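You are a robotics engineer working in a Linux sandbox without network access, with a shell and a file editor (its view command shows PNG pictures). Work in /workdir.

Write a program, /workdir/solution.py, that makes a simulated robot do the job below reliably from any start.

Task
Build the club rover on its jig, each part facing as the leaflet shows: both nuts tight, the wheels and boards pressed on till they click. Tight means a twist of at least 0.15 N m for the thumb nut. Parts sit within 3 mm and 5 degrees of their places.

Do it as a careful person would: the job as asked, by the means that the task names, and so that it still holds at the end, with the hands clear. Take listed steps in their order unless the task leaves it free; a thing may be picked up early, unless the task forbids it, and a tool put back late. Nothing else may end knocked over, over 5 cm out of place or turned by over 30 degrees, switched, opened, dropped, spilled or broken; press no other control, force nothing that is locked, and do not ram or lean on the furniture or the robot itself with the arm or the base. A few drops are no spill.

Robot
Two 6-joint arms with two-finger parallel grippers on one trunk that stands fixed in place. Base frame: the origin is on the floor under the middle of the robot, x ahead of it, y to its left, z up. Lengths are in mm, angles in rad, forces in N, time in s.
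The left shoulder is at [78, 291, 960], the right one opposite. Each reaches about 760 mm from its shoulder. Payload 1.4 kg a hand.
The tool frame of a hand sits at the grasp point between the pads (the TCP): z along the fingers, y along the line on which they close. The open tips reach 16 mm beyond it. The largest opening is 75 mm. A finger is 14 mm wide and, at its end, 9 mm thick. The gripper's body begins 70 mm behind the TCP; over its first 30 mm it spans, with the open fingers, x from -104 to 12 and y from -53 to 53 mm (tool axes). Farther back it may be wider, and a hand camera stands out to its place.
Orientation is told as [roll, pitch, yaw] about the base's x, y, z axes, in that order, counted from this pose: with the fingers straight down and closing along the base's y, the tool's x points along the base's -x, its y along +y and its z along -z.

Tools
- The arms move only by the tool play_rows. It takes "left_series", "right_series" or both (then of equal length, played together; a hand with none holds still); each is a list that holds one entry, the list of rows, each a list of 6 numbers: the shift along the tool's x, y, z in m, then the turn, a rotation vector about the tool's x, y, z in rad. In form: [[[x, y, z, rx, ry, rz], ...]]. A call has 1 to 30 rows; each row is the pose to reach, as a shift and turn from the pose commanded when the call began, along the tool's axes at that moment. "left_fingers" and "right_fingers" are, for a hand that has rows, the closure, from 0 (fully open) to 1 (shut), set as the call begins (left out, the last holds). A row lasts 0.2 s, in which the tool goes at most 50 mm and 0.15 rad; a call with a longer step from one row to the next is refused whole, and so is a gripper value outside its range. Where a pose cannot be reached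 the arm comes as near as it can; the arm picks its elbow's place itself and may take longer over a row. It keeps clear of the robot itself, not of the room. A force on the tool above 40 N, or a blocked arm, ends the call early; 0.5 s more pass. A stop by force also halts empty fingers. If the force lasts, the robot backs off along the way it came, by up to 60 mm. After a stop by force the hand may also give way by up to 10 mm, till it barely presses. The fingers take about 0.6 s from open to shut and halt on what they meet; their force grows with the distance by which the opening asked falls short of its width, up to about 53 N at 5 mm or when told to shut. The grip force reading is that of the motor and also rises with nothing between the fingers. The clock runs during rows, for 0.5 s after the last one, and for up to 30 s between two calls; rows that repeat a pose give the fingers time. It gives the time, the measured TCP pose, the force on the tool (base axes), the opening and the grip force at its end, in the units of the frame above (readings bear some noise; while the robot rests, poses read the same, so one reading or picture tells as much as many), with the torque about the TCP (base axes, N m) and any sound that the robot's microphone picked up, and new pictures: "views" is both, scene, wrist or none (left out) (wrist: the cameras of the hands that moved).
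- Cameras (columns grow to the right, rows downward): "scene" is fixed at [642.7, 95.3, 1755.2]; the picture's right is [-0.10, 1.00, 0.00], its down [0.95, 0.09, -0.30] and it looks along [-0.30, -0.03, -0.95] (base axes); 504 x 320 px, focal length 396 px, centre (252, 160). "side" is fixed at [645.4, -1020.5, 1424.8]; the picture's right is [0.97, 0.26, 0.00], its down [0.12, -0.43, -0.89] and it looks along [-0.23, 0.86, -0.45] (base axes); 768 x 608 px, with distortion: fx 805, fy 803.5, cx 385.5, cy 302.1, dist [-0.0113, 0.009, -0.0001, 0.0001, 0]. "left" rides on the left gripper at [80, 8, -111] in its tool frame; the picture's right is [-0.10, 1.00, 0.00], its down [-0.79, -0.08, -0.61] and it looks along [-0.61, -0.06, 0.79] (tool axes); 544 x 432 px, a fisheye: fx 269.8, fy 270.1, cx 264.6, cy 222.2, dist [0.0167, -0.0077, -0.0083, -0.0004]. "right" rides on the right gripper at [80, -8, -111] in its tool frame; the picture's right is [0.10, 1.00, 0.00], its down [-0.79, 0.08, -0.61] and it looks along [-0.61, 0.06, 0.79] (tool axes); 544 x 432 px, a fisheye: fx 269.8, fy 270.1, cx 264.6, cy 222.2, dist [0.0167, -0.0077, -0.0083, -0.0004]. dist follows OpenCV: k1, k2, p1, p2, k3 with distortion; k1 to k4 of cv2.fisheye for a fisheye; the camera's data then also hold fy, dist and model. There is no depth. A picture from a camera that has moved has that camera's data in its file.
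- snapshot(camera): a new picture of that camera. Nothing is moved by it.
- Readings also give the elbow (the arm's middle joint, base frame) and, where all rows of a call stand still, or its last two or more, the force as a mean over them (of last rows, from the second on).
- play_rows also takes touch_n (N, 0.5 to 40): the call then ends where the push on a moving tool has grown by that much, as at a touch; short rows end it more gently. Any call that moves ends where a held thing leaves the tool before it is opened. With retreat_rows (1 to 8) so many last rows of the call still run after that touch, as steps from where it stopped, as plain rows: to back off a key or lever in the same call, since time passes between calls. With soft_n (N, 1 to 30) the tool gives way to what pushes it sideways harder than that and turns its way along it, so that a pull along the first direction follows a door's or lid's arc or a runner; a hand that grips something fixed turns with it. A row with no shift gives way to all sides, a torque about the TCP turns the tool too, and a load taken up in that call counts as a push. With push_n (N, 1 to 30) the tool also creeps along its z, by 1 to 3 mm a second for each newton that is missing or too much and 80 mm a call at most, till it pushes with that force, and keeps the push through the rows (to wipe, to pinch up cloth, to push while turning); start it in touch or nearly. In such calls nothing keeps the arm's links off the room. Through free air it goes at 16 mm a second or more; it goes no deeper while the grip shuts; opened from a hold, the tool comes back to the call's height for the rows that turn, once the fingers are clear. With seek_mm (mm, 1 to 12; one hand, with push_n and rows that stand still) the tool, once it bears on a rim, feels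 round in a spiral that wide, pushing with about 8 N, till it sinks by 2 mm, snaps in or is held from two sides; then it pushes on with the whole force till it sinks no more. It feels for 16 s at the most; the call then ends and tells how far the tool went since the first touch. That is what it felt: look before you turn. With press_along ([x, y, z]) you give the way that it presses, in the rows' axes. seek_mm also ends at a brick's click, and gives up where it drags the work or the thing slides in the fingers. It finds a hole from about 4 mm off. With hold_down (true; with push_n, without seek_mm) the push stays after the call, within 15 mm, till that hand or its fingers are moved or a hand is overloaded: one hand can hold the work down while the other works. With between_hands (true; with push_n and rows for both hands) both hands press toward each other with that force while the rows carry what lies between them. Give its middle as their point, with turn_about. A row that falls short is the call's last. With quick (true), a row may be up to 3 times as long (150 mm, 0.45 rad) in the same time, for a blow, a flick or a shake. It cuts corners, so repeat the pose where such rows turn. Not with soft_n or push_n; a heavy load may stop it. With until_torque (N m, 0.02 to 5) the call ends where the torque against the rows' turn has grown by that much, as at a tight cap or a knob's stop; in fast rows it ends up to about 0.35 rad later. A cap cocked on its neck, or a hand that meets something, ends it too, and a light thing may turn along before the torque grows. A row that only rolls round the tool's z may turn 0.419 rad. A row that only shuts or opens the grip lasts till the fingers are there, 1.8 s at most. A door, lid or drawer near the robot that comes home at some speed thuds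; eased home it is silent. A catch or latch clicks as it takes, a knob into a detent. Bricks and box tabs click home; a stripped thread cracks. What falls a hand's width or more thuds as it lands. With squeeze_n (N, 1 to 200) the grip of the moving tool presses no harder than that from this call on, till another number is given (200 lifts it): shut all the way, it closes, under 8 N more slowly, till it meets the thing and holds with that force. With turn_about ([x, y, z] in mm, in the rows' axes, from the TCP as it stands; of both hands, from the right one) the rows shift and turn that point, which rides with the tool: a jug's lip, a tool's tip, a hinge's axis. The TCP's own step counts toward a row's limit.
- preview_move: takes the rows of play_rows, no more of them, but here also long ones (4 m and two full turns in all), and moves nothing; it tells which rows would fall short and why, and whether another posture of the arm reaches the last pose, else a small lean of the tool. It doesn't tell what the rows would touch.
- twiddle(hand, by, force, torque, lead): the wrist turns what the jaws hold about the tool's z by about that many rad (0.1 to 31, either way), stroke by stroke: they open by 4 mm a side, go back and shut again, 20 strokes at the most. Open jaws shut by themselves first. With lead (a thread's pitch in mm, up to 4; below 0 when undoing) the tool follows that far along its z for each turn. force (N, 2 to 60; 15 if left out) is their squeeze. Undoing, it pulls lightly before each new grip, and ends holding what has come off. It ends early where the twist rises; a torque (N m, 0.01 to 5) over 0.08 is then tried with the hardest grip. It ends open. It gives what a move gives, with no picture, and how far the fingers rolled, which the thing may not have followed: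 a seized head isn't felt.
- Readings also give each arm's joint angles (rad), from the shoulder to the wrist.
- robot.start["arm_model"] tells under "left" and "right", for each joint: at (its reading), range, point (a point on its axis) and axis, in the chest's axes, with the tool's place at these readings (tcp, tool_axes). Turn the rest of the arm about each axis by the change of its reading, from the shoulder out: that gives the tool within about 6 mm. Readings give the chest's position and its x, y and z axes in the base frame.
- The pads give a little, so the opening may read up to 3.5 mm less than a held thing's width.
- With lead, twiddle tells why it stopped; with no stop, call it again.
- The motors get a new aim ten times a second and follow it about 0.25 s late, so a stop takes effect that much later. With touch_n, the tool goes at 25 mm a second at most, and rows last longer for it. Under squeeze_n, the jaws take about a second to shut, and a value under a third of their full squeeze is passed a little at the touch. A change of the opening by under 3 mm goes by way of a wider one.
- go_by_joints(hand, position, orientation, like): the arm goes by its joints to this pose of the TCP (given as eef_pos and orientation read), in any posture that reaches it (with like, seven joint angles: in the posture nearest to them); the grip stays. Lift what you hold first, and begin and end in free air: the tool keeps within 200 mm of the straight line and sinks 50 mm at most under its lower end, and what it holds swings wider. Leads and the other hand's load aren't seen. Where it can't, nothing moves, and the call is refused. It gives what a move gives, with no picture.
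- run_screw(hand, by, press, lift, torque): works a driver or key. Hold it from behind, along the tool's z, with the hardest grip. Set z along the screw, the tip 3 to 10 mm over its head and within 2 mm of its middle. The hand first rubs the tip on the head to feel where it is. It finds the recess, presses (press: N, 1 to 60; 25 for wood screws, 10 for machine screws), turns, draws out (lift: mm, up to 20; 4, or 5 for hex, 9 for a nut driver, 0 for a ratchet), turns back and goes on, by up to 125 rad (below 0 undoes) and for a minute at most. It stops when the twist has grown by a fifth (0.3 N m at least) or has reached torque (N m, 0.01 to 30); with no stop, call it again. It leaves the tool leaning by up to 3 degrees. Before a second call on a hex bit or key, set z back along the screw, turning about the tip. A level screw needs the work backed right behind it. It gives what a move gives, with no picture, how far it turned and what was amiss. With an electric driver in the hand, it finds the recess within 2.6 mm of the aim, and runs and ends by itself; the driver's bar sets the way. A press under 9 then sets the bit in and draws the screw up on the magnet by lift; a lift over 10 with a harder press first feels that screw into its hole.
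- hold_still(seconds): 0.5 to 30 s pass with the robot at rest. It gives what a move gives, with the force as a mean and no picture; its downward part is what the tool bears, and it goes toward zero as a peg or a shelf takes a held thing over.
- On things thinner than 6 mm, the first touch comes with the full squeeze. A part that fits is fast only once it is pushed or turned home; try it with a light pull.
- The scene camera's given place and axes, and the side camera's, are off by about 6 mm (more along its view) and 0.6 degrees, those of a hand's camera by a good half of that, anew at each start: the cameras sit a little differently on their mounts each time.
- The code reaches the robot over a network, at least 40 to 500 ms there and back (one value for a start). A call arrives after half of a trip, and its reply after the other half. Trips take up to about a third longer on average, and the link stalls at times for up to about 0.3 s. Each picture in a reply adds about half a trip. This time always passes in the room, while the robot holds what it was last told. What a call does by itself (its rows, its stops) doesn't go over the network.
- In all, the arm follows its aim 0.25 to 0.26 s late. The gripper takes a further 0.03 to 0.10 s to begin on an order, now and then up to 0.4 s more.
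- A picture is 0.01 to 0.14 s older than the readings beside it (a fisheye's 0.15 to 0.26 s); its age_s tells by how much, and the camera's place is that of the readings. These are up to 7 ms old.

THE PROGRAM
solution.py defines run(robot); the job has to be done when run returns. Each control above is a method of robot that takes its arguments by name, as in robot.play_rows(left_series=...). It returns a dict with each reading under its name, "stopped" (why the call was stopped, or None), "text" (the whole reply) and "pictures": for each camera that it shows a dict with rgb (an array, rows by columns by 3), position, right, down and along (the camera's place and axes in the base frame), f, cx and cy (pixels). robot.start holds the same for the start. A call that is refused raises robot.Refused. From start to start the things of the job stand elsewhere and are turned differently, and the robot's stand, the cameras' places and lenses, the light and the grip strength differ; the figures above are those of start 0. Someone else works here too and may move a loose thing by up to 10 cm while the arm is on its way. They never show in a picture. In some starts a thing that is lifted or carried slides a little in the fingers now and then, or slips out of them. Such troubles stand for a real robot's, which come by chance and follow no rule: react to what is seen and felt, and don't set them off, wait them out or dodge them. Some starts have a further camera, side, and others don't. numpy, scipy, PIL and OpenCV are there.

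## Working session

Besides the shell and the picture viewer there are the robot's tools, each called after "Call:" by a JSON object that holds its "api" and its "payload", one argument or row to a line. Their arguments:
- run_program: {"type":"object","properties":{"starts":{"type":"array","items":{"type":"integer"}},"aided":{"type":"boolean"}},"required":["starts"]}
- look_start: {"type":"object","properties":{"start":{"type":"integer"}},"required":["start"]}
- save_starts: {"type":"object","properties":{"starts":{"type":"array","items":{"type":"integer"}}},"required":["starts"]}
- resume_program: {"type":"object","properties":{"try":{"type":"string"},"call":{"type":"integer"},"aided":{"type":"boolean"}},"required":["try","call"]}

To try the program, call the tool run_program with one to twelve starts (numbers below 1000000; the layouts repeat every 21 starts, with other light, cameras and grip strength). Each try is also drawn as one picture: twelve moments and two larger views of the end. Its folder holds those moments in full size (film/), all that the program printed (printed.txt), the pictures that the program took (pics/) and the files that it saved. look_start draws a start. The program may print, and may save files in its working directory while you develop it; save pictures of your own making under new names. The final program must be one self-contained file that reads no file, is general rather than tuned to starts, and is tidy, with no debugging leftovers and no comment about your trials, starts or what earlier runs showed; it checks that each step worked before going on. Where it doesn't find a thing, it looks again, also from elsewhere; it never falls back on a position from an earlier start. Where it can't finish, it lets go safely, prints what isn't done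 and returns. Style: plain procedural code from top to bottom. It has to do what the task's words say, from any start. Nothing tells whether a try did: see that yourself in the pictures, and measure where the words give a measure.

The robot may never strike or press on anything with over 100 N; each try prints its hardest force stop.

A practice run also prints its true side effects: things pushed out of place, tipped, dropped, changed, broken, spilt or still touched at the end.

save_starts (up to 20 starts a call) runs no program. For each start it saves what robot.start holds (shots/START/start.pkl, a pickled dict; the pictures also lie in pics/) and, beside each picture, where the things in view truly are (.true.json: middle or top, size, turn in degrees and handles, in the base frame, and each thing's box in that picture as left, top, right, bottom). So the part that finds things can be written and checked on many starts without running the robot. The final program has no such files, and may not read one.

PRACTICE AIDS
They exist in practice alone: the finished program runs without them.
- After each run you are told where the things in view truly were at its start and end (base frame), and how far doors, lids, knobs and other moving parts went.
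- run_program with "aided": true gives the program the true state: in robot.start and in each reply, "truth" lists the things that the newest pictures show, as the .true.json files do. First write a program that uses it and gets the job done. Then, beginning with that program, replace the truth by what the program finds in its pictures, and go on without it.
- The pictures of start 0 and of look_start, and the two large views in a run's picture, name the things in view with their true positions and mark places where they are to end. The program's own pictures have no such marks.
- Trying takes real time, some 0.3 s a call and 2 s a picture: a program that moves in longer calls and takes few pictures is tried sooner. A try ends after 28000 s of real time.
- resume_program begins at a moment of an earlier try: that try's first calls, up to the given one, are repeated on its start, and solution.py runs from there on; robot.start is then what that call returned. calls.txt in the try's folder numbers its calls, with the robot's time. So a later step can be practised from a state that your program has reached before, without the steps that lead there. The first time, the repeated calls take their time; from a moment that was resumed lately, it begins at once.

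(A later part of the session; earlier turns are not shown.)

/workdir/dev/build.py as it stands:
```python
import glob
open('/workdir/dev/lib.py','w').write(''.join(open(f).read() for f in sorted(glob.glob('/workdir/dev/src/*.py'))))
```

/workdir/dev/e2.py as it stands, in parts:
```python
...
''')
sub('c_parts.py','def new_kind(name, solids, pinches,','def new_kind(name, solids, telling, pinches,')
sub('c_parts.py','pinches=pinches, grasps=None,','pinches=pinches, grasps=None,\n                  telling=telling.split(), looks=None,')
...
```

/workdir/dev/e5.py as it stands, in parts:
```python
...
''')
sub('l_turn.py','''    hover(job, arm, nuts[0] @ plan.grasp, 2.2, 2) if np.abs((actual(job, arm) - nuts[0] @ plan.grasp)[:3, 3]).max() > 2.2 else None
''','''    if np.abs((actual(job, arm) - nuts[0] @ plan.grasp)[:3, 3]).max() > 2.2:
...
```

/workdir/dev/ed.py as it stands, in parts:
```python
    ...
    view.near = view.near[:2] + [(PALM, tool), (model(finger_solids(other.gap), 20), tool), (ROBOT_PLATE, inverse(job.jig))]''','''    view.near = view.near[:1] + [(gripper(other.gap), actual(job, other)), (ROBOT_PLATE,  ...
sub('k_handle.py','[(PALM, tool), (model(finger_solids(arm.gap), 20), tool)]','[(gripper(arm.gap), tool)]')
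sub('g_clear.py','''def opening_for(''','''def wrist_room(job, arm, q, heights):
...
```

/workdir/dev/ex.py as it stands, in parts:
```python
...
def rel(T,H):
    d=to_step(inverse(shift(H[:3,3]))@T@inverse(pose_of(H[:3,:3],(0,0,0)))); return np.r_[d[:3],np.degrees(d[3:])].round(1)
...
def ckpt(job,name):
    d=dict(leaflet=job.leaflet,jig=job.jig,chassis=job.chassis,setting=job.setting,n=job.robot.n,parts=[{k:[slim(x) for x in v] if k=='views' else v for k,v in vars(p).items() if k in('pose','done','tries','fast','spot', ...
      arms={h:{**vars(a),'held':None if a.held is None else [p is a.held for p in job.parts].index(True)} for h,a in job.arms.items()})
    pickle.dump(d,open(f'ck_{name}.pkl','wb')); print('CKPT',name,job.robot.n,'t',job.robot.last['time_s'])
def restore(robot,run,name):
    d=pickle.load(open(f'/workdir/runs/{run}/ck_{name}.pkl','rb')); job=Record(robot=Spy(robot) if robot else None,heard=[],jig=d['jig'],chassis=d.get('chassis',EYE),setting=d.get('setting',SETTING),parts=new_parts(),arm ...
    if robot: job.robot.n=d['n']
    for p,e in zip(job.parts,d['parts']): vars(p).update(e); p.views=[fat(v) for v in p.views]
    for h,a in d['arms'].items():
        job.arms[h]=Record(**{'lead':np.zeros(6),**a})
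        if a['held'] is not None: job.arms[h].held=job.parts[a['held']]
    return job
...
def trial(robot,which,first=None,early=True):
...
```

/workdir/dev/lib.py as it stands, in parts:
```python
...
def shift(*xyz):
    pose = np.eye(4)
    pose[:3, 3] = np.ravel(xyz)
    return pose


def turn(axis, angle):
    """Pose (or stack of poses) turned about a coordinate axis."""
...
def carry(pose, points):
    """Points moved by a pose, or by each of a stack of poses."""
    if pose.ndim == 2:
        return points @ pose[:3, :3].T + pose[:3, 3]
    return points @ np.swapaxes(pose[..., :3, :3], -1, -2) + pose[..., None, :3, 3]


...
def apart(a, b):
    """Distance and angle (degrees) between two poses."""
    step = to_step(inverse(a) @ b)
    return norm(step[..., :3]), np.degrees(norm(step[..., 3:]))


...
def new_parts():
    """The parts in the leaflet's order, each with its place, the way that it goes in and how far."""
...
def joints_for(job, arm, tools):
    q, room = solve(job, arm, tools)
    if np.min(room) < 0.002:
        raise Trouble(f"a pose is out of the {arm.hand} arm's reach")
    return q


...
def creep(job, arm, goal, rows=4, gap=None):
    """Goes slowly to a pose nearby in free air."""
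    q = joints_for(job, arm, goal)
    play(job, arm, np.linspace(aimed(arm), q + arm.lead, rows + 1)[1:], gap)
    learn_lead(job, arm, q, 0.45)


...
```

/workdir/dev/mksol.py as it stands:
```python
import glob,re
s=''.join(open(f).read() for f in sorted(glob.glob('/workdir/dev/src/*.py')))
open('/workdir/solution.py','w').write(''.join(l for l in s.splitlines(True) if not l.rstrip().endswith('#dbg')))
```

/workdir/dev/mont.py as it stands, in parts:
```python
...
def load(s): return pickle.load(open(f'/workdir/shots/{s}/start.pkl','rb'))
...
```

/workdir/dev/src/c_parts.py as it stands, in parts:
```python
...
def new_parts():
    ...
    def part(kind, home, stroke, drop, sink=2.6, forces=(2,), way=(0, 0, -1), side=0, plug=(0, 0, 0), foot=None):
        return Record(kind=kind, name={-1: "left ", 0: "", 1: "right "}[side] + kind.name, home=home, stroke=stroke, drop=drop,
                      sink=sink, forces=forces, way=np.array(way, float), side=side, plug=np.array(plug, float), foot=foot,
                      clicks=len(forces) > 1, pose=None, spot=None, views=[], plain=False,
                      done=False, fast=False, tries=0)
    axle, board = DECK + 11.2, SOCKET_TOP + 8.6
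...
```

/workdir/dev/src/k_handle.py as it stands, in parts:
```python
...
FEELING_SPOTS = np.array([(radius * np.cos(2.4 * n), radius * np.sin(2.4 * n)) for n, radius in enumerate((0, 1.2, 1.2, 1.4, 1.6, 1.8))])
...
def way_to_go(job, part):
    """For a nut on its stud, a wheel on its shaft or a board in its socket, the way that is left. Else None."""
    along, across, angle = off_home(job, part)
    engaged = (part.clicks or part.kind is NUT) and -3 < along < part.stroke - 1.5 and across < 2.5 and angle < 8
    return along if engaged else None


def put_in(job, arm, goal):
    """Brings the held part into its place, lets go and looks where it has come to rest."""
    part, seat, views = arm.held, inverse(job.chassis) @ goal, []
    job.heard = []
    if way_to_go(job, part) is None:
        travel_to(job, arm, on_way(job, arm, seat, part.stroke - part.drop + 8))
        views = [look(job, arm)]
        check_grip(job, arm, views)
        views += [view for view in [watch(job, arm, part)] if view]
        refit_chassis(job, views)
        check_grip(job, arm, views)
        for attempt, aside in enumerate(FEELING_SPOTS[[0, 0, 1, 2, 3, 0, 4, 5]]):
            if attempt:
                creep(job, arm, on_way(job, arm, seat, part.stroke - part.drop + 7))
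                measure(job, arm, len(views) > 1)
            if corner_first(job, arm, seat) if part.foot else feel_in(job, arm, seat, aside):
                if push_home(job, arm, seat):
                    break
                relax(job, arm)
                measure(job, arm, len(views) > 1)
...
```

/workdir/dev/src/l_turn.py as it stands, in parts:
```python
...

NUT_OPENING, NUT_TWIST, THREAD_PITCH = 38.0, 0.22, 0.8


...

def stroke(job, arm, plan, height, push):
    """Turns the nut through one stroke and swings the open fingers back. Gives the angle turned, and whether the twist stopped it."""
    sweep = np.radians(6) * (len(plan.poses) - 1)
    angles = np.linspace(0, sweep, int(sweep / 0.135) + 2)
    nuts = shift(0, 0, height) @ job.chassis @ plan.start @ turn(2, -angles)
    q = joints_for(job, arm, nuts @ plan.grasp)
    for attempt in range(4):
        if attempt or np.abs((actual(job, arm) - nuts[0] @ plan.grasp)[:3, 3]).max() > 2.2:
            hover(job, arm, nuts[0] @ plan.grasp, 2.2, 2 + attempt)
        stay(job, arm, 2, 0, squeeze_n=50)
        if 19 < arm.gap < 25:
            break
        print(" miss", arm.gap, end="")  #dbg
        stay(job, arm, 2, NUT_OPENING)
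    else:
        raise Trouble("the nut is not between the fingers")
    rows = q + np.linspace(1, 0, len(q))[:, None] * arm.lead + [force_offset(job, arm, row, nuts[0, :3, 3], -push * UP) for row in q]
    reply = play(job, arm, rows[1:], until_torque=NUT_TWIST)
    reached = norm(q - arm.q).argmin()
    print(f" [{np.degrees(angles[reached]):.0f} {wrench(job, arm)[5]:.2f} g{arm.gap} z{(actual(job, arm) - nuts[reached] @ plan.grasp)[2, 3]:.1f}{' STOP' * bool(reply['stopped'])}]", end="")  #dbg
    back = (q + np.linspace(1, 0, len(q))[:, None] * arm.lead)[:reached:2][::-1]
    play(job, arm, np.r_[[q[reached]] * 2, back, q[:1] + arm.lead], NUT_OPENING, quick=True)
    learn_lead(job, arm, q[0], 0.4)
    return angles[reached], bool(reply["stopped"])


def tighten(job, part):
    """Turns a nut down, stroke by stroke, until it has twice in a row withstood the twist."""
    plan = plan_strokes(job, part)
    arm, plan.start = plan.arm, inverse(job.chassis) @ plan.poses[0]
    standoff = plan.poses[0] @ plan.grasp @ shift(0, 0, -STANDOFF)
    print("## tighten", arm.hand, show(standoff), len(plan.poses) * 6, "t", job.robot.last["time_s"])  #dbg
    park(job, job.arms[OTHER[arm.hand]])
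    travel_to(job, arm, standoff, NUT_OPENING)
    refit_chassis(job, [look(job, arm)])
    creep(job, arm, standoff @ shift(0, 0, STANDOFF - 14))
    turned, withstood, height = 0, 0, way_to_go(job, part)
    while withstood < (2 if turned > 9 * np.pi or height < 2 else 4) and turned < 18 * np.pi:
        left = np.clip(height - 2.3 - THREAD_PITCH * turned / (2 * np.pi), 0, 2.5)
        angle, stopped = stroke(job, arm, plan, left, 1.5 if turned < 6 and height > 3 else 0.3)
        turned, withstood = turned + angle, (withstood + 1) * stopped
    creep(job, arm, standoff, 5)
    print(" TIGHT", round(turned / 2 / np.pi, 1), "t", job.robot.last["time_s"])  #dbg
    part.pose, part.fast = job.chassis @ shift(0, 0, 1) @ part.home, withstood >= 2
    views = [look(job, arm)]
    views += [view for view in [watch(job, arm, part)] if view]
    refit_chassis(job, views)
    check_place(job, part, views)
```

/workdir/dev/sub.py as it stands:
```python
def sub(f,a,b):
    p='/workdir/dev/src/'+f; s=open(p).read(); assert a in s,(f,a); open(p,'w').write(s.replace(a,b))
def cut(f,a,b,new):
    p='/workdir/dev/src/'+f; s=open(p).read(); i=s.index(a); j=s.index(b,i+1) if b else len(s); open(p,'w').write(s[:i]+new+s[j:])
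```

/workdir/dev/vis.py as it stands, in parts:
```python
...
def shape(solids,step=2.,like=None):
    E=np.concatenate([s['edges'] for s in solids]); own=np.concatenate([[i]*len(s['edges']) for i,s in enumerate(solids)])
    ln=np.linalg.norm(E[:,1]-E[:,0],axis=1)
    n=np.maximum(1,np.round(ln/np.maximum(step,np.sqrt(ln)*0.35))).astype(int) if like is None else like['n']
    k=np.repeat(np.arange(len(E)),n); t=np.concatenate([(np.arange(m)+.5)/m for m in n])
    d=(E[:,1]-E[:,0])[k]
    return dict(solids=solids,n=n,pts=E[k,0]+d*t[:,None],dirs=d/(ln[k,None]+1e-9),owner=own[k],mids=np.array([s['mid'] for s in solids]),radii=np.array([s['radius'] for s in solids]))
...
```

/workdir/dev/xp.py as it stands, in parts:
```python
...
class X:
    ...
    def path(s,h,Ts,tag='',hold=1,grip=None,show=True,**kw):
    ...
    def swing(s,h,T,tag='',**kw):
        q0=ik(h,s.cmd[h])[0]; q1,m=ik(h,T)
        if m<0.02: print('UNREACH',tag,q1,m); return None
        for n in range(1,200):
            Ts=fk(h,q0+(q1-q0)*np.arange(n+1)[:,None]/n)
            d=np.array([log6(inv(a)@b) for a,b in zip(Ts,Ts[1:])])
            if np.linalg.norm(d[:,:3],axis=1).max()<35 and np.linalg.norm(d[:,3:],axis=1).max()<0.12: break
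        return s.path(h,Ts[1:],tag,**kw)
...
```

```bash
cd /workdir; grep -o -h -E "(the|a|no) [a-z][^]]*; trying again" runs/0[34]*/log.txt | cut -c1-70 | sort | uniq -c | sort -rn | head -30; grep -l -E "not where it was|slipped out" runs/*/log.txt runs/*/printed.txt; ls runs/047_start257; cat dev/src/i_search.py | sed -n 150,320p
```

```text
      6 the line sensor is not between the fingers; trying again
      4 the left thumb nut is not between the fingers; trying again
      3 the right arm was stopped: right hand out of reach, approached as far 
      2 the sonar is not where it was; trying again
      2 the right wheel does not go in; trying again
      2 the nut is not between the fingers; trying again
      2 the left arm was stopped: stopped in row 3 (left hand): the force on t
      2 the left arm finds no clear way; trying again
      1 the sonar is not between the fingers; trying again
      1 the right arm was stopped: stopped in row 17 (right hand): the force o
      1 the right arm was stopped: stopped in row 10 (right hand): the held th
      1 the line sensor does not go in; trying again
      1 the left wheel does not go in; trying again
      1 the left thumb nut is not where it was; trying again
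      1 the left motor is not between the fingers; trying again
      1 the left arm was stopped: stopped in row 6 (left hand): the force on t
      1 the left arm was stopped: stopped in row 1 (left hand): the force on t
      1 a pose is out of the left arm's reach; trying again
runs/042_start216/log.txt
runs/042_start223/log.txt
runs/046_start237/log.txt
runs/035_start12/printed.txt
runs/036_start20/printed.txt
calls.txt
ck_0.pkl
ck_1.pkl
ck_10.pkl
ck_11.pkl
ck_2.pkl
ck_3.pkl
ck_4.pkl
ck_5.pkl
ck_6.pkl
ck_7.pkl
ck_8.pkl
ck_9.pkl
ck_E.pkl
film
film.png
log.txt
pics
printed.txt
solution.py
trace.pkl
views.pkl

def patch_about(job, view, kind, spot, others):
    """The evidence for each of a part's paints round a spot, as a pinhole camera aimed there would see it: a pixel a mm."""
    toward = carry(inverse(view.pose), spot)
    far, half = norm(toward), int(1.3 * kind.radius + 25)
    aim = pose_of(Rotation.align_vectors([toward], [UP])[0].as_matrix(), (0, 0, 0))
    ways = np.moveaxis(np.mgrid[-half:half + 1, -half:half + 1], 0, -1)
    ways = unit(np.dstack([ways, np.full(ways.shape[:2], far)]))
    cells, explained, depth = backdrop(job, view, carry(aim, ways), others)
    odds = np.zeros((len(PAINTS),) + depth.shape, np.float32)
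    for paint in {solid.paint for solid in kind.shape.solids}:
        odds[paint] = evidence(cells, explained, paint)
    middle = depth[half - 12:half + 13, half - 12:half + 13]
    return Record(view=view, pose=view.pose @ aim, far=far, half=half, odds=odds, depth=depth * ways[..., 2],
                  worth=(middle > far - 30).mean() / far)


def colour_score(kind, patches, poses):
    """The evidence for a part at each of these poses, as an area."""
    points, paints, areas = appearances(kind)
    total = 0
    for patch in patches:
        local = np.float32(inverse(patch.pose) @ poses)
        look_ = (local[:, 2, :3] @ SIGHTS.T).argmax(1)
        seen = carry(local, points[look_])
        cells = np.clip(seen[..., :2] * (patch.far / seen[..., 2:]) + patch.half + 0.5, 0, 2 * patch.half).astype(np.int32)
        odds = patch.odds[paints[look_], cells[..., 0], cells[..., 1]] * (seen[..., 2] < patch.depth[cells[..., 0], cells[..., 1]] + 3)
        total = total + odds.mean(1) * areas[look_] * patch.worth
    return total / sum(patch.worth for patch in patches)


def differences(kind, pose, poses):
    """How far a part's outline would have to move from one pose to each of the others."""
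    middles = norm(carry(poses, kind.middle[None])[:, 0] - carry(pose, kind.middle))
    cosines = (np.einsum("tij,nij->tn", (pose @ kind.turns)[:, :3, :3], poses[:, :3, :3]).max(0) - 1) / 2
    return middles + kind.radius * np.arccos(np.clip(cosines, -1, 1))


def distinct_best(kind, poses, scores, count, spacing):
    chosen, scores = [], scores.copy()
    while len(chosen) < count and scores.max() > -np.inf:
        chosen.append(scores.argmax())
        scores[differences(kind, poses[chosen[-1]], poses) < spacing * kind.radius] = -np.inf
    return poses[chosen]


def search_pose(job, part, views, spot, others):
    """The pose near a spot in which a part explains the pictures best, with the fit's quality. None if the spot isn't seen."""
    kind, random = part.kind, np.random.default_rng(0)
    views = sorted(views, key=lambda view: norm(view.pose[:3, 3] - spot))
    views = [view for view in views if in_picture(view, project(view, carry(inverse(view.pose), spot)))][:6]
    patches = sorted((patch_about(job, view, kind, spot, others) for view in views), key=lambda patch: -patch.worth)[:4]
    patches = [patch for patch in patches if patch.worth > 1e-3]
    if not patches:
        return None
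    lying = np.array([turn(2, yaw) @ rest.pose for rest in kind.rests for yaw in np.radians(np.arange(0, 360, 15))])
    poses = np.tile(EYE, (5000, 1, 1))
    poses[:, :3, :3] = Rotation.random(len(poses), random_state=1).as_matrix()
    poses[:2500, :3, :3] = lying[np.arange(2500) % len(lying), :3, :3]
    poses[:, :3, 3] = spot + random.normal(0, 2 + kind.radius / 6, (len(poses), 3)) - poses[:, :3, :3] @ kind.middle
    poses[:, 2, 3] -= clearance(height_map(job, job.parts)[0], poses, kind.shape.corners[::2])
    poses = distinct_best(kind, poses, colour_score(kind, patches, poses), 32, 0.5)
    for size in np.geomspace(1, 0.15, 12):
        nudges = np.tile(EYE, (len(poses), int(900 / len(poses)), 1, 1))
        steps = random.normal(0, size, nudges[:, 1:].shape[:2] + (6,)) * (3, 3, 3, 0.16, 0.16, 0.16)
        nudges[:, 1:, :3, :3] = Rotation.from_rotvec(steps[..., 3:].reshape(-1, 3)).as_matrix().reshape(steps.shape[:2] + (3, 3))
        nudges[:, 1:, :3, 3] = steps[..., :3]
        tried = poses[:, None] @ shift(kind.middle) @ nudges @ shift(-kind.middle)
        scores = colour_score(kind, patches, tried.reshape(-1, 4, 4)).reshape(tried.shape[:2])
        poses = distinct_best(kind, tried[np.arange(len(tried)), scores.argmax(1)], scores.max(1), max(4, int(0.8 * len(tried))), 0.4)
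    scene, fits = [(job.setting, EYE)] + others, []
    for pose in poses:
        found = fit_edges(kind.shape, pose, [patch.view for patch in patches], scene, (3, 3, 3, 0.15, 0.15, 0.15), (4, 2), shift(kind.middle))
        found.colour = colour_score(kind, patches, found.pose[None])[0] / appearances(kind)[2].mean()
        found.quality, found.views = found.score * max(found.colour, 0), [patch.view for patch in patches]
        fits.append(found)
    job.fits = fits  #dbg
    best = max(fits, key=lambda found: found.quality)
    rivals = [found.quality for found in fits if differences(kind, best.pose, found.pose[None])[0] > 0.5 * kind.radius]
    best.lead = best.quality / max(rivals + [0.01])
    return best


def presence(job, part, pose, view):
    """How well one picture shows a part at a pose: the share of it that is in sight, of its outline that is found, and its colours' evidence."""
    kind = part.kind
    patch = patch_about(job, view, kind, carry(pose, kind.middle), known_parts(job, part))
    patch.worth = 1
    edges = fit_edges(kind.shape, pose, [view], surroundings(job, part), (0.5, 0.5, 0.5, 0.01, 0.01, 0.01), (2,), shift(kind.middle))
    colour = colour_score(kind, [patch], pose[None])[0]
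    patch.odds[:] = 1
    in_sight = colour_score(kind, [patch], pose[None])[0]
    patch.depth[:] = np.inf
    return in_sight / colour_score(kind, [patch], pose[None])[0], edges.score, colour / (in_sight + 1)


def convincing(found):
    return found is not None and (found.score > 0.33 and found.colour > 0.6 or found.score > 0.43 and found.colour > 0.3)


def look_closely(job, part, spot, views):
    """Takes close pictures of a spot from several sides, until they show the part there or show that it isn't."""
    close, found = [], None
    for count in range(4):
        close += [view for view in [view_of(job, spot, close)] if view is not None]
        if count:
            found = search_pose(job, part, close + views, spot, known_parts(job, part))
            print(" closely", part.name, spot.round(), found and np.round([found.score, found.colour, found.lead], 2))  #dbg
            if found is None or found.quality < 0.1 * count or (convincing(found) and found.lead > 1.15):
                break
            spot = carry(found.pose, part.kind.middle)
    return found


def note_place(job, part, found):
    part.pose = refit_lying(job, part, found.pose, found.views, (3, 2)).pose
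    part.views, part.spot = found.views, carry(part.pose, part.kind.middle)
    part.plain = found.lead > 1.3 and found.quality > 0.55 and (part.kind in (WHEEL, CLAMP) or laid_flat(job, part, part.pose) is not None)


def find_part(job, part, views):
    """Looks for a part in these pictures, and has a closer look where they leave doubt. Tells whether it was found."""
    others, doubtful = known_parts(job, part), []
    for spot in likely_spots(job, part.kind, views, others, 3):
        found = search_pose(job, part, views, spot, others)
        convincing(found) or print(" find", part.name, spot.round(), found and np.round([found.score, found.colour, found.lead], 2))  #dbg
        if convincing(found):
            note_place(job, part, found)
            return True
        doubtful.append(spot)
    for spot in doubtful:
        found = look_closely(job, part, spot, views)
        if convincing(found):
            note_place(job, part, found)
            return True
    return False


def find_parts(job, views):
    """Finds the parts that have no pose. Of two alike, the one that lies farther left is to go on the left."""
    for kind in (MOTOR, CLAMP, BATTERY, LINE_SENSOR, WHEEL, CONTROLLER, SONAR, NUT):
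        missing = [part for part in job.parts if part.kind is kind and part.pose is None]
        if all([find_part(job, part, views) for part in missing]) and len(missing) == 2 and missing[0].spot[0] > missing[1].spot[0]:
            first, second = [{key: vars(part)[key] for key in ("pose", "views", "spot", "plain")} for part in missing]
            vars(missing[0]).update(second)
            vars(missing[1]).update(first)


def locate(job, part):
    """Makes sure of how a loose part lies. If it isn't where it was, it is sought round about, then on the whole bench."""
    if part.pose is not None and part.plain:
        return
    for radius in (0, 140, 1000, 1000)[0 if part.spot is not None else 2:]:
        if radius:
            part.pose = None
            views = survey(job, bench_points(UP if part.spot is None else part.spot, radius))
            if not find_part(job, part, views):
                continue
        found = look_closely(job, part, part.spot, part.views)
        if convincing(found):
            return note_place(job, part, found)
    part.pose = None
    raise Trouble(f"the {part.name} is nowhere to be seen")


def lose_sight_of(part):
    """What was known about a part's pose no longer holds."""
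    part.views, part.plain = [], False
    if part.pose is not None:
        part.spot = carry(part.pose, part.kind.middle)
```

```bash
cd /workdir/dev; export OMP_NUM_THREADS=1 OPENBLAS_NUM_THREADS=1
python3 - <<'E'
from sub import *
sub('l_turn.py','''NUT_OPENING, NUT_TWIST, THREAD_PITCH = 38.0, 0.22, 0.8
''','''NUT_OPENING, NUT_TWIST = 38.0, 0.22
THREAD_PITCH, THREAD_LENGTH = 0.8, 4.6
''')
cut('l_turn.py','def stroke(job','    for attempt in range(4):','''def stroke_angles(job, plan):
    """The nut's angle at each row of a stroke: gently at first, and slower where the elbow has to swing."""
    elbow = joints_for(job, plan.arm, plan.poses @ plan.grasp)[:, 2]
    run = np.r_[0, np.cumsum(np.maximum(np.abs(np.diff(elbow)) / 0.11, 0.78))]
    return np.interp(np.r_[0, 0.4, np.linspace(1.1, run[-1], min(int(run[-1]) + 1, 29))], run, np.radians(6) * np.arange(len(run)))


def stroke(job, arm, plan, height, push):
    """Turns the nut through one stroke and swings the open fingers back. Gives the angle turned, and whether the twist stopped it."""
    angles = stroke_angles(job, plan)
    nuts = shift(0, 0, height) @ job.chassis @ plan.start @ turn(2, -angles)
    q = joints_for(job, arm, nuts @ plan.grasp)
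''')
sub('l_turn.py','''    """Turns a nut down, stroke by stroke, until it has twice in a row withstood the twist."""''','''    """Turns a nut down, stroke by stroke, until it withstands the twist time after time.

    The joints' friction can feign a twist. So it takes more such stops in a row once one has proved false,
    or while the nut can't yet have come down the whole thread.
    """''')
cut('l_turn.py','    turned, withstood, height = 0, 0','    creep(job, arm, standoff, 5)','''    turns, withstood, needed, height, part.fast = 0, 0, 2, way_to_go(job, part), False
    while not part.fast and turns < 9:
        left = np.clip(height - 2.3 - THREAD_PITCH * turns, 0, 2.5)
        angle, stopped = stroke(job, arm, plan, left, 1.5 if turns < 1 and height > 3 else 0.3)
        turns, part.turns = turns + angle / (2 * np.pi), part.turns + angle / (2 * np.pi)
        if withstood and not (stopped and angle < 0.6):
            withstood, needed = 0, min(needed + 1, 7)
        withstood += stopped
        part.fast = withstood >= (needed if part.turns * THREAD_PITCH > THREAD_LENGTH else 7)
''')
sub('l_turn.py','round(turned / 2 / np.pi, 1)','round(part.turns, 1)')
sub('l_turn.py','part.pose, part.fast = job.chassis @ shift(0, 0, 1) @ part.home, withstood >= 2','part.pose = job.chassis @ shift(0, 0, 1) @ part.home')
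sub('c_parts.py','done=False, fast=False, tries=0)','done=False, fast=False, turns=0, tries=0)')
sub('k_handle.py','''    job.heard = []
    if way_to_go''','''    job.heard, part.turns = [], 0
    if way_to_go''')
sub('k_handle.py','enumerate(FEELING_SPOTS[[0, 0, 1, 2, 3, 0, 4, 5]]):','enumerate(FEELING_SPOTS[[0, 0, 1, 2, 3, 0, 4, 5]] * (1 + 0.3 * min(part.tries, 2))):')
E
sed -i "s/'plain','origin')/'plain','origin','turns')/" ex.py
python3 build.py; cat src/l_turn.py | sed -n 24,95p; grep CKPT ../runs/047_start257/log.txt
cat > ../solution.py <<'E'
import sys; sys.path.insert(0,'/workdir/dev')
from ex import *
import contextlib
def run(robot):
    with open('log.txt','w') as f, contextlib.redirect_stdout(f): job=trial(robot,[4],first=restore(robot,'047_start257','4'))
    print([p.name for p in job.parts if not p.done])
E
```

```text
    if best is None:
        raise Trouble(f"no hand can turn the {part.name}")
    return best


def stroke_angles(job, plan):
    """The nut's angle at each row of a stroke: gently at first, and slower where the elbow has to swing."""
    elbow = joints_for(job, plan.arm, plan.poses @ plan.grasp)[:, 2]
    run = np.r_[0, np.cumsum(np.maximum(np.abs(np.diff(elbow)) / 0.11, 0.78))]
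    return np.interp(np.r_[0, 0.4, np.linspace(1.1, run[-1], min(int(run[-1]) + 1, 29))], run, np.radians(6) * np.arange(len(run)))


def stroke(job, arm, plan, height, push):
    """Turns the nut through one stroke and swings the open fingers back. Gives the angle turned, and whether the twist stopped it."""
    angles = stroke_angles(job, plan)
    nuts = shift(0, 0, height) @ job.chassis @ plan.start @ turn(2, -angles)
    q = joints_for(job, arm, nuts @ plan.grasp)
    for attempt in range(4):
        if attempt or np.abs((actual(job, arm) - nuts[0] @ plan.grasp)[:3, 3]).max() > 2.2:
            hover(job, arm, nuts[0] @ plan.grasp, 2.2, 2 + attempt)
        stay(job, arm, 2, 0, squeeze_n=50)
        if 19 < arm.gap < 25:
            break
        print(" miss", arm.gap, end="")  #dbg
        stay(job, arm, 2, NUT_OPENING)
    else:
        raise Trouble("the nut is not between the fingers")
    rows = q + np.linspace(1, 0, len(q))[:, None] * arm.lead + [force_offset(job, arm, row, nuts[0, :3, 3], -push * UP) for row in q]
    reply = play(job, arm, rows[1:], until_torque=NUT_TWIST)
    reached = norm(q - arm.q).argmin()
    print(f" [{np.degrees(angles[reached]):.0f} {wrench(job, arm)[5]:.2f} g{arm.gap} z{(actual(job, arm) - nuts[reached] @ plan.grasp)[2, 3]:.1f}{' STOP' * bool(reply['stopped'])}]", end="")  #dbg
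    back = (q + np.linspace(1, 0, len(q))[:, None] * arm.lead)[:reached:2][::-1]
    play(job, arm, np.r_[[q[reached]] * 2, back, q[:1] + arm.lead], NUT_OPENING, quick=True)
    learn_lead(job, arm, q[0], 0.4)
    return angles[reached], bool(reply["stopped"])


def tighten(job, part):
    """Turns a nut down, stroke by stroke, until it withstands the twist time after time.

    The joints' friction can feign a twist. So it takes more such stops in a row once one has proved false,
    or while the nut can't yet have come down the whole thread.
    """
    plan = plan_strokes(job, part)
    arm, plan.start = plan.arm, inverse(job.chassis) @ plan.poses[0]
    standoff = plan.poses[0] @ plan.grasp @ shift(0, 0, -STANDOFF)
    print("## tighten", arm.hand, show(standoff), len(plan.poses) * 6, "t", job.robot.last["time_s"])  #dbg
    park(job, job.arms[OTHER[arm.hand]])
    travel_to(job, arm, standoff, NUT_OPENING)
    refit_chassis(job, [look(job, arm)])
    creep(job, arm, standoff @ shift(0, 0, STANDOFF - 14))
    turns, withstood, needed, height, part.fast = 0, 0, 2, way_to_go(job, part), False
    while not part.fast and turns < 9:
        left = np.clip(height - 2.3 - THREAD_PITCH * turns, 0, 2.5)
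        angle, stopped = stroke(job, arm, plan, left, 1.5 if turns < 1 and height > 3 else 0.3)
        turns, part.turns = turns + angle / (2 * np.pi), part.turns + angle / (2 * np.pi)
        if withstood and not (stopped and angle < 0.6):
            withstood, needed = 0, min(needed + 1, 7)
        withstood += stopped
        part.fast = withstood >= (needed if part.turns * THREAD_PITCH > THREAD_LENGTH else 7)
    creep(job, arm, standoff, 5)
    print(" TIGHT", round(part.turns, 1), "t", job.robot.last["time_s"])  #dbg
    part.pose = job.chassis @ shift(0, 0, 1) @ part.home
    views = [look(job, arm)]
    views += [view for view in [watch(job, arm, part)] if view]
    refit_chassis(job, views)
    check_place(job, part, views)
CKPT 0 30 t 68.2
CKPT E 30 t 68.2
CKPT 1 72 t 187.4
CKPT 2 102 t 254.2
CKPT 3 123 t 294.0
CKPT 4 145 t 342.4
CKPT 5 278 t 666.6
CKPT 6 396 t 997.8
CKPT 7 423 t 1041.6
CKPT 8 444 t 1080.7
CKPT 9 467 t 1132.0
CKPT 10 624 t 1495.8
CKPT 11 718 t 1706.9
```

Call:
{"api": "resume_program", "payload": {
  "try": "047_start257",
  "call": 145
}}

```text
start 257: the program ran to its end; ended at 641 s after 103 calls; force stops 0; side effects: none; picture: runs/048_start257/film.png
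truly, at the start (base frame, mm): battery holder middle [567.0, 204.0, 760.0], turned -41.0 degrees; gear motor middle [451.0, 36.0, 761.0], turned 83.0 degrees; gear motor middle [450.0, -277.0, 761.0], turned 96.0 degrees; motor clamp middle [446.0, 140.0, 762.0], turned -90.0 degrees; thumb nut middle [684.0, 161.0, 749.0], turned -41.0 degrees; thumb nut middle [377.0, 182.0, 757.0], turned -153.0 degrees; drive wheel middle [590.0, 40.0, 778.0], turned 180.0 degrees; drive wheel middle [589.0, -280.0, 778.0], turned 0.0 degrees; controller board middle [364.0, -209.0, 762.0], turned -48.0 degrees; line sensor middle [676.0, -430.0, 762.0], turned -94.0 degrees; sonar module middle [496.0, -459.0, 758.0], turned 158.0 degrees; rover chassis middle [525.0, -120.0, 787.0], turned -90.0 degrees; green work board middle [516.0, -120.0, 757.0], turned -90.0 degrees; black banana plug middle [620.0, 428.0, 746.0], turned 91.0 degrees; black banana plug middle [620.0, 388.0, 746.0], turned 112.0 degrees; yellow banana plug middle [620.0, 364.0, 746.0], turned 91.0 degrees
truly, at the end (base frame, mm): battery holder middle [576.0, -120.0, 787.0], turned 90.0 degrees; gear motor middle [571.0, -67.0, 785.0], turned 91.0 degrees; gear motor middle [572.0, -173.0, 785.0], turned 146.0 degrees; motor clamp middle [580.0, -120.0, 802.0], turned -89.0 degrees; thumb nut middle [684.0, 161.0, 749.0], turned -41.0 degrees; thumb nut middle [581.0, -93.0, 812.0], turned -76.0 degrees; drive wheel middle [590.0, 40.0, 778.0], turned 180.0 degrees; drive wheel middle [590.0, -280.0, 778.0], turned 0.0 degrees; controller board middle [364.0, -209.0, 762.0], turned -48.0 degrees; line sensor middle [676.0, -430.0, 762.0], turned -94.0 degrees; sonar module middle [496.0, -459.0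, 758.0], turned 158.0 degrees
['right thumb nut', 'left wheel', 'right wheel', 'controller', 'line sensor', 'sonar']
```

```bash
cd /workdir; sed -E "s/>> [0-9]+ \[[^]]*\]//g" runs/048_start257/log.txt | cut -c1-1500
```

```text
 closely left thumb nut [-303. -149.  757.] [0.67 1.82 1.34]
## left thumb nut right 22.7 cY t25@149 cX t25@105 1.7 t 361.5
 refit 0.64 [1.   0.77 2.29] True [ 0.1  0.  -0.  -0.  -0.   2. ] close [-0.2 -0.4 -0.9] gap 21.8 22.7
 grip 0.59 70 [-1.5 -0.1  0.   0.1  1.6 -0. ]
 watch 310 0.9 [ 0.8  0.4 -0.5] grip 0.56 101 [ 0.1 -0.3  1.   0.2  0.3 -0.1]
  hover [-0.1 -0.3  7.6 -0.  -0.  -0.1]  [-0.6 -1.6  2.8]  True
  push 2.0 [-1.  -1.2  0.3]
 END 0.71 [4.4 0.6 1.4] chassis [ 0.5 -0.3 -0.2] []
## tighten right cY t35@174 132 t 415.8
 [126 0.12 g20.9 z0.9] [126 0.10 g21.3 z-1.2] [126 0.12 g21.4 z-1.6] [126 0.06 g21.7 z-0.7] [126 0.08 g21.7 z-1.2] [126 0.07 g21.3 z-0.1] [126 0.05 g21.0 z1.5] [126 0.06 g21.4 z-1.0] [126 0.10 g21.4 z0.1] [126 0.05 g21.5 z-0.2] [126 0.07 g21.7 z-0.2] [126 0.11 g21.2 z0.7] [126 0.15 g21.1 z-1.2]   [42 -0.01 g21.1 z1.9 STOP]   [11 -0.01 g21.2 z1.1 STOP]   [2 -0.00 g21.5 z0.7 STOP]   [2 0.06 g21.4 z0.9 STOP]   [2 -0.00 g21.6 z-1.2 STOP]   [2 -0.06 g21.8 z0.5 STOP]   [2 -0.00 g21.0 z0.6 STOP] TIGHT 4.7 t 622.2
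 watch 310 0.0 [ 0.7  0.5 -0.5] END 0.66 [0.9 0.9 1.3] chassis [ 0.1 -0.1  0.5] []
CKPT 5 245 t 628.4
DONE [('left thu', np.True_)] t 640.8
```

View /workdir/runs/048_start257/film.png

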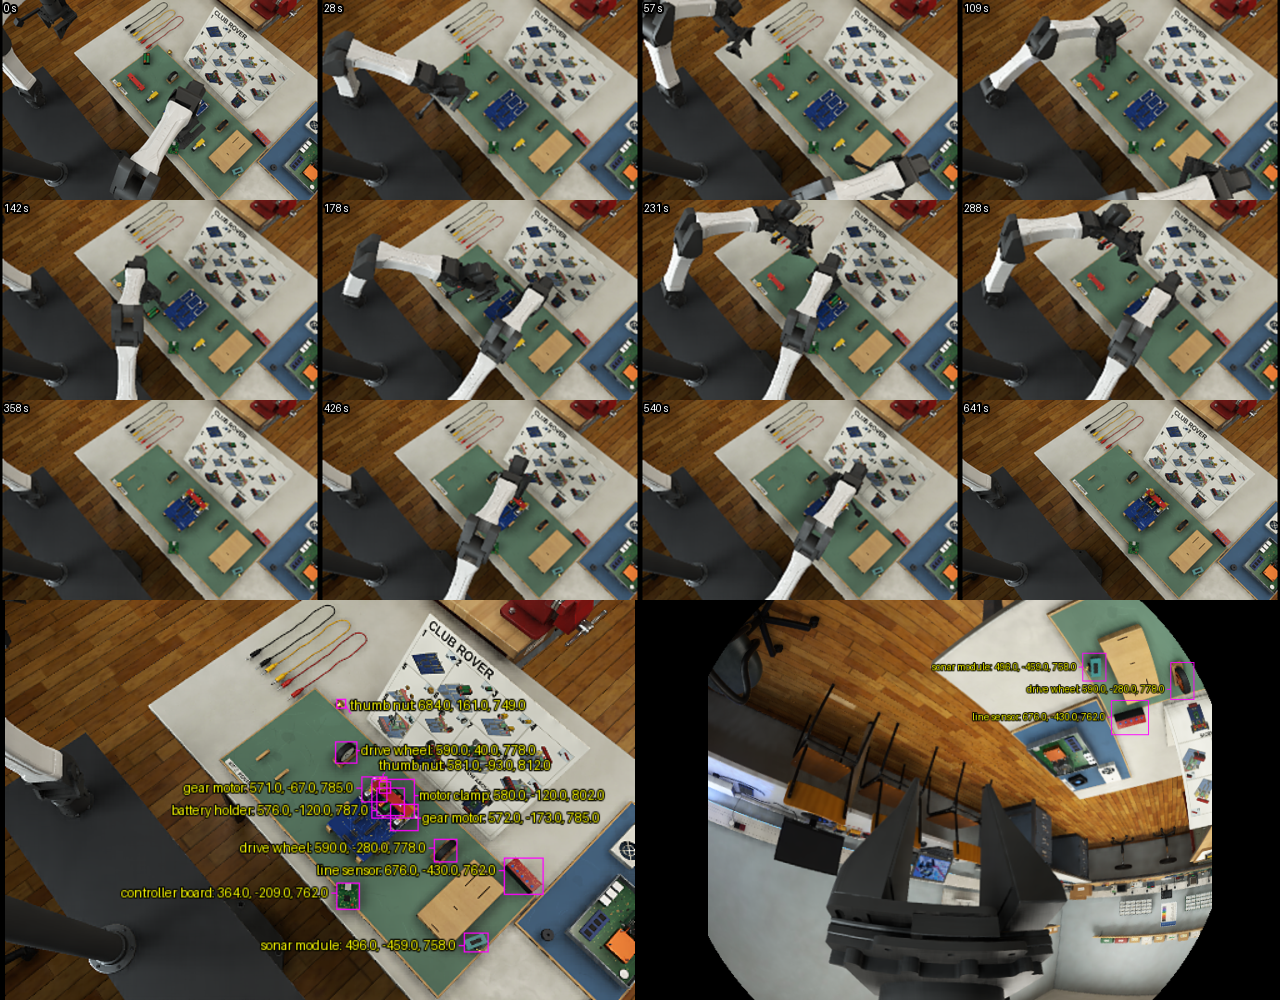

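```bash
cd /workdir/dev; export OMP_NUM_THREADS=1 OPENBLAS_NUM_THREADS=1
cat > t41.py <<'E'
from ex import *
import glob,os
for r in sorted(glob.glob('/workdir/runs/04[1-7]*')):
    o=r.split('/')[-1]+' '
    for k in range(4):
        if not os.path.exists(f'{r}/ck_{k+1}.pkl'): continue
        d=pickle.load(open(f'{r}/ck_{k+1}.pkl','rb')); p=new_parts()[k]; T=d['parts'][k]['pose']
        if T is None or not d['parts'][k]['done']: continue
        H=d['chassis']@p.home@p.kind.turns; H=H[apart(H,T)[1].argmin()]
        dz=(carry(T,p.kind.shape.corners)-carry(H,p.kind.shape.corners))[:,2]
        o+=f' | {rel(T,H)[2:]} {dz.min():.1f}..{dz.max():.1f}'
    if '|' in o: print(o)
E
python3 t41.py; sed -n 1,76p src/c_models.py
```

```text
045_start231  | [-0.2 -0.5  0.2 -0.2] -0.5..0.1 | [-1.1  1.3  3.7  0.1] -2.3..0.9 | [-0.8 -1.   0.1 -1.2] -1.4..-0.3 | [-1.3 -0.8 -0.2 -0.1] -1.6..-0.9
045_start234  | [-0.3  0.4  0.5 -0.3] -0.7..0.0 | [-0.9 -1.6  3.4 -0.2] -2.4..0.5 | [-1.6  0.3 -0.5 -0.1] -1.8..-1.3 | [-1.  -0.5  0.1 -0.4] -1.2..-0.8
046_start237  | [-0.5  0.7 -0.  -0.2] -0.9..-0.1 | [-1.6  0.2  2.3  0.6] -2.0..-0.6 | [-1.7  0.5  1.2 -0.6] -2.2..-1.3 | [-1.1 -2.1  0.2  0.4] -1.7..-0.5
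046_start246  | [-0.4 -0.4 -1.   0.2] -0.8..0.1 | [-1.5  0.7  2.3 -0.5] -2.2..-0.3 | [-1.  -0.1 -0.1 -0.7] -1.0..-0.9 | [ 1.5 -0.6 -2.7 -0.6] -1.1..4.2
047_start257  | [0.2 1.3 0.2 0.3] -0.5..0.9 | [-0.6  1.   2.   0.6] -1.5..0.6 | [-0.7  0.7 -3.6  0.2] -1.7..1.0 | [-0.7 -0.7 -0.2 -0.5] -1.0..-0.4
047_start261  | [ 0.3  0.5  0.2 -0.2] -0.0..0.6 | [-0.9  0.6  3.   0. ] -1.7..0.5 | [-0.5  0.7 -0.3 -0.7] -0.9..-0.0 | [-0.6 -1.   0.   0.3] -0.9..-0.4
047_start265  | [ 0.   0.9 -1.1 -0.2] -0.7..0.8 | [-0.9  0.3  2.8 -0.1] -1.5..0.3 | [-0.9  0.4 -0.3 -0.3] -1.2..-0.7 | [-0.7 -1.7  0.7  0.1] -1.7..0.3
047_start272  | [-0.3 -0.2  0.2  0.2] -0.5..-0.1 | [-1.6 -0.5  4.1 -0.4] -2.6..-0.1 | [-0.8 -0.6  0.3 -1.3] -1.2..-0.5 | [-0.8  0.9 -0.4  0.1] -1.3..-0.3


# ---------------------------------------------------------------- the bench, the chassis and the gripper

TABLE, MAT, DECK = 740.0, 750.0, 773.6
SIDES = (-1, 1)
STUD = (27.3, 56.15)
STUD_TOP, SOCKET_TOP = DECK + 40.3, DECK + 8.4
BATTERY_BAY, MOTOR_BAY = (0.0, 47.75), (46.55, 46.2)
CONTROLLER_SOCKET, SONAR_SOCKET, LINE_SOCKET = (18.16, -20.8), (0.0, -59.1), (0.0, -80.3)


def frame(paint, x, y, z, wall):
    return [box(paint, (x[0], x[0] + wall), y, z), box(paint, (x[1] - wall, x[1]), y, z),
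            box(paint, (x[0] + wall, x[1] - wall), (y[0], y[0] + wall), z),
            box(paint, (x[0] + wall, x[1] - wall), (y[1] - wall, y[1]), z)]


def socket(x, y, width, length):
    return [box("socket", about(x, width), about(y, length), (DECK, SOCKET_TOP)),
            box("slot", about(x, width - 4.9), about(y, length - 4.9), (SOCKET_TOP, SOCKET_TOP + 0.02))]


def chassis_solids():
    walls = (DECK, DECK + 5.5)
    solids = [box("blue", 120, 172, (DECK - 1.8, DECK))]
    solids += frame("white", (-19, 19), about(BATTERY_BAY[1], 64.3), walls, 2.37)
    solids += socket(*SONAR_SOCKET, 15.9, 7.3) + socket(*LINE_SOCKET, 26.05, 7.3)
    for side in SIDES:
        stud = (side * STUD[0], STUD[1])
        solids += frame("white", about(side * MOTOR_BAY[0], 24.9), about(MOTOR_BAY[1], 71.35), walls, 2.37)
        solids += socket(side * CONTROLLER_SOCKET[0], CONTROLLER_SOCKET[1], 7.3, 44.05)
        solids += [rod("stud", 2, stud, (DECK, 7.6), (DECK + 22.4, 7.6), sides=12),
                   rod("steel", 2, stud, (DECK + 22.4, 4.7), (STUD_TOP, 4.7), sides=12)]
    return solids


def bench_solids():
    """The table, both work boards and the wooden blocks that are fixed to the green one."""
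    block = 765.5
    solids = [box("table", 1240, (-204.3, 620), (TABLE - 30, TABLE)),
              box("wood", 720, (-164.9, 144.9), (TABLE, MAT - 0.02)), box("mat", 712.5, (-161.1, 141.1), (MAT - 1, MAT)),
              box("wood", (366.2, 606), (65.9, 486), (TABLE, MAT - 0.02)), box("navy", (370, 602), (69.7, 482), (MAT - 1, MAT)),
              box("paper", (-346.2, -245.5), (-159.3, -144.8), (MAT, MAT + 0.2)),
              box("wood", about(260.4, 89), (-79.6, 99.8), (MAT, block))]
    for x, y, width, length in ((242.2, 61.2, 2.6, 41.3), (278.6, 61.2, 2.6, 41.3), (260.4, -9.5, 10.8, 2.6), (260.4, -71.7, 20.8, 2.6)):
        solids.append(box("slot", about(x, width), about(y, length), (block, block + 0.02)))
    for side in SIDES:
        solids += [box("wood", about(side * 64.85, 7.5), (-49.8, -15.4), (MAT, 772.7)),
                   box("wood", about(side * 47.8, 14.4), (87, 92.3), (MAT, 772.3)),
                   box("wood", about(side * 48.7, 12.3), (-93.5, -88.2), (MAT, 772.7)),
                   box("wood", about(side * 48, 14.8), 172, (MAT, 771.6)),
                   box("wood", about(side * 160.8, 29.4), about(65.5, 58.2), (MAT, 760.2)),
                   box("wood", about(-260.8 + side * 35.1, 7.4), about(-80, 39.4), (MAT, 757.8))]
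    return solids


def finger_solids(gap):
    """Both fingers in the tool's frame. Each section: z, x from and to, thickness at both of these."""
    sections = ((15.5, -4.6, 5.8, 2.7, 2.7), (6.3, -13.6, 6.1, 3.4, 4.3), (-12, -26.8, 6.3, 4, 7.3), (-38.4, -60, 6.3, 4, 18.3))
    solids = []
    for side in SIDES:
        rings = [[(x, side * (gap / 2 + y), z) for x, y in ((back, 0), (front, 0), (front, thick), (back, thin))]
                 for z, back, front, thin, thick in sections]
        solids += [loft("grey", near, far) for near, far in zip(rings, rings[1:])]
    return solids


def gripper(gap):
    bases = [box("grey", (-97, 7), about(side * (gap / 2 + 11), 24), (-62, -38.4)) for side in SIDES]
    return model(finger_solids(gap) + bases + [box("grey", (-104, 12), 130, (-111, -62))], 20)


BENCH = model(bench_solids(), 3)
CHASSIS = model(chassis_solids(), 2)
SETTING = model(BENCH.solids + CHASSIS.solids, 3)
```

```bash
cd /workdir; export OMP_NUM_THREADS=1 OPENBLAS_NUM_THREADS=1; python3 dev/mksol.py; wc solution.py; sed -n 1,40p solution.py; python3 -m pyflakes solution.py 2>&1 | head; grep -n "print(" solution.py; python3 - <<'E'
import ast,re
s=open('/workdir/solution.py').read(); t=ast.parse(s)
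names=[]
for n in t.body:
    if isinstance(n,(ast.FunctionDef,ast.ClassDef)): names.append(n.name)
    elif isinstance(n,ast.Assign):
        for x in n.targets: names+= [e.id for e in ast.walk(x) if isinstance(e,ast.Name)]
    elif isinstance(n,(ast.Import,ast.ImportFrom)): names+=[a.asname or a.name for a in n.names]
print('unused',[n for n in names if len(re.findall(r'\b'+n+r'\b',s))<2])
import solution
E
```

```text
  2401  15903 123331 solution.py
"""Builds the club rover on its jig.

Lengths are in mm. Poses are 4 x 4 matrices in the jig frame unless said otherwise: its origin lies on the
floor under the middle of the chassis, x runs along the wheels' axle, y toward the leaflet and z up.
"""
import time
from contextlib import suppress
from functools import lru_cache
from types import SimpleNamespace as Record

import cv2
import numpy as np
from scipy.ndimage import gaussian_filter
from scipy.spatial import ConvexHull
from scipy.spatial.transform import Rotation

HANDS = ("left", "right")
OTHER = {"left": "right", "right": "left"}
EYE = np.eye(4)
UP = np.array([0, 0, 1.0])


class Trouble(Exception):
    """A step did not work out as planned."""


# ---------------------------------------------------------------- poses

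def shift(*xyz):
    pose = np.eye(4)
    pose[:3, 3] = np.ravel(xyz)
    return pose


def turn(axis, angle):
    """Pose (or stack of poses) turned about a coordinate axis."""
    angle = np.asarray(angle, float)
    pose = np.zeros(angle.shape + (4, 4))
    i, j = (axis + 1) % 3, (axis + 2) % 3
    pose[..., axis, axis] = pose[..., 3, 3] = 1
python3.13: No module named pyflakes
2316:    print(f"{trouble}; trying again")
2395:        print(f"Giving up: {trouble}.")
2401:    print("Not done: " + ", ".join(missing) + "." if missing else "The rover is built.")
unused []
```

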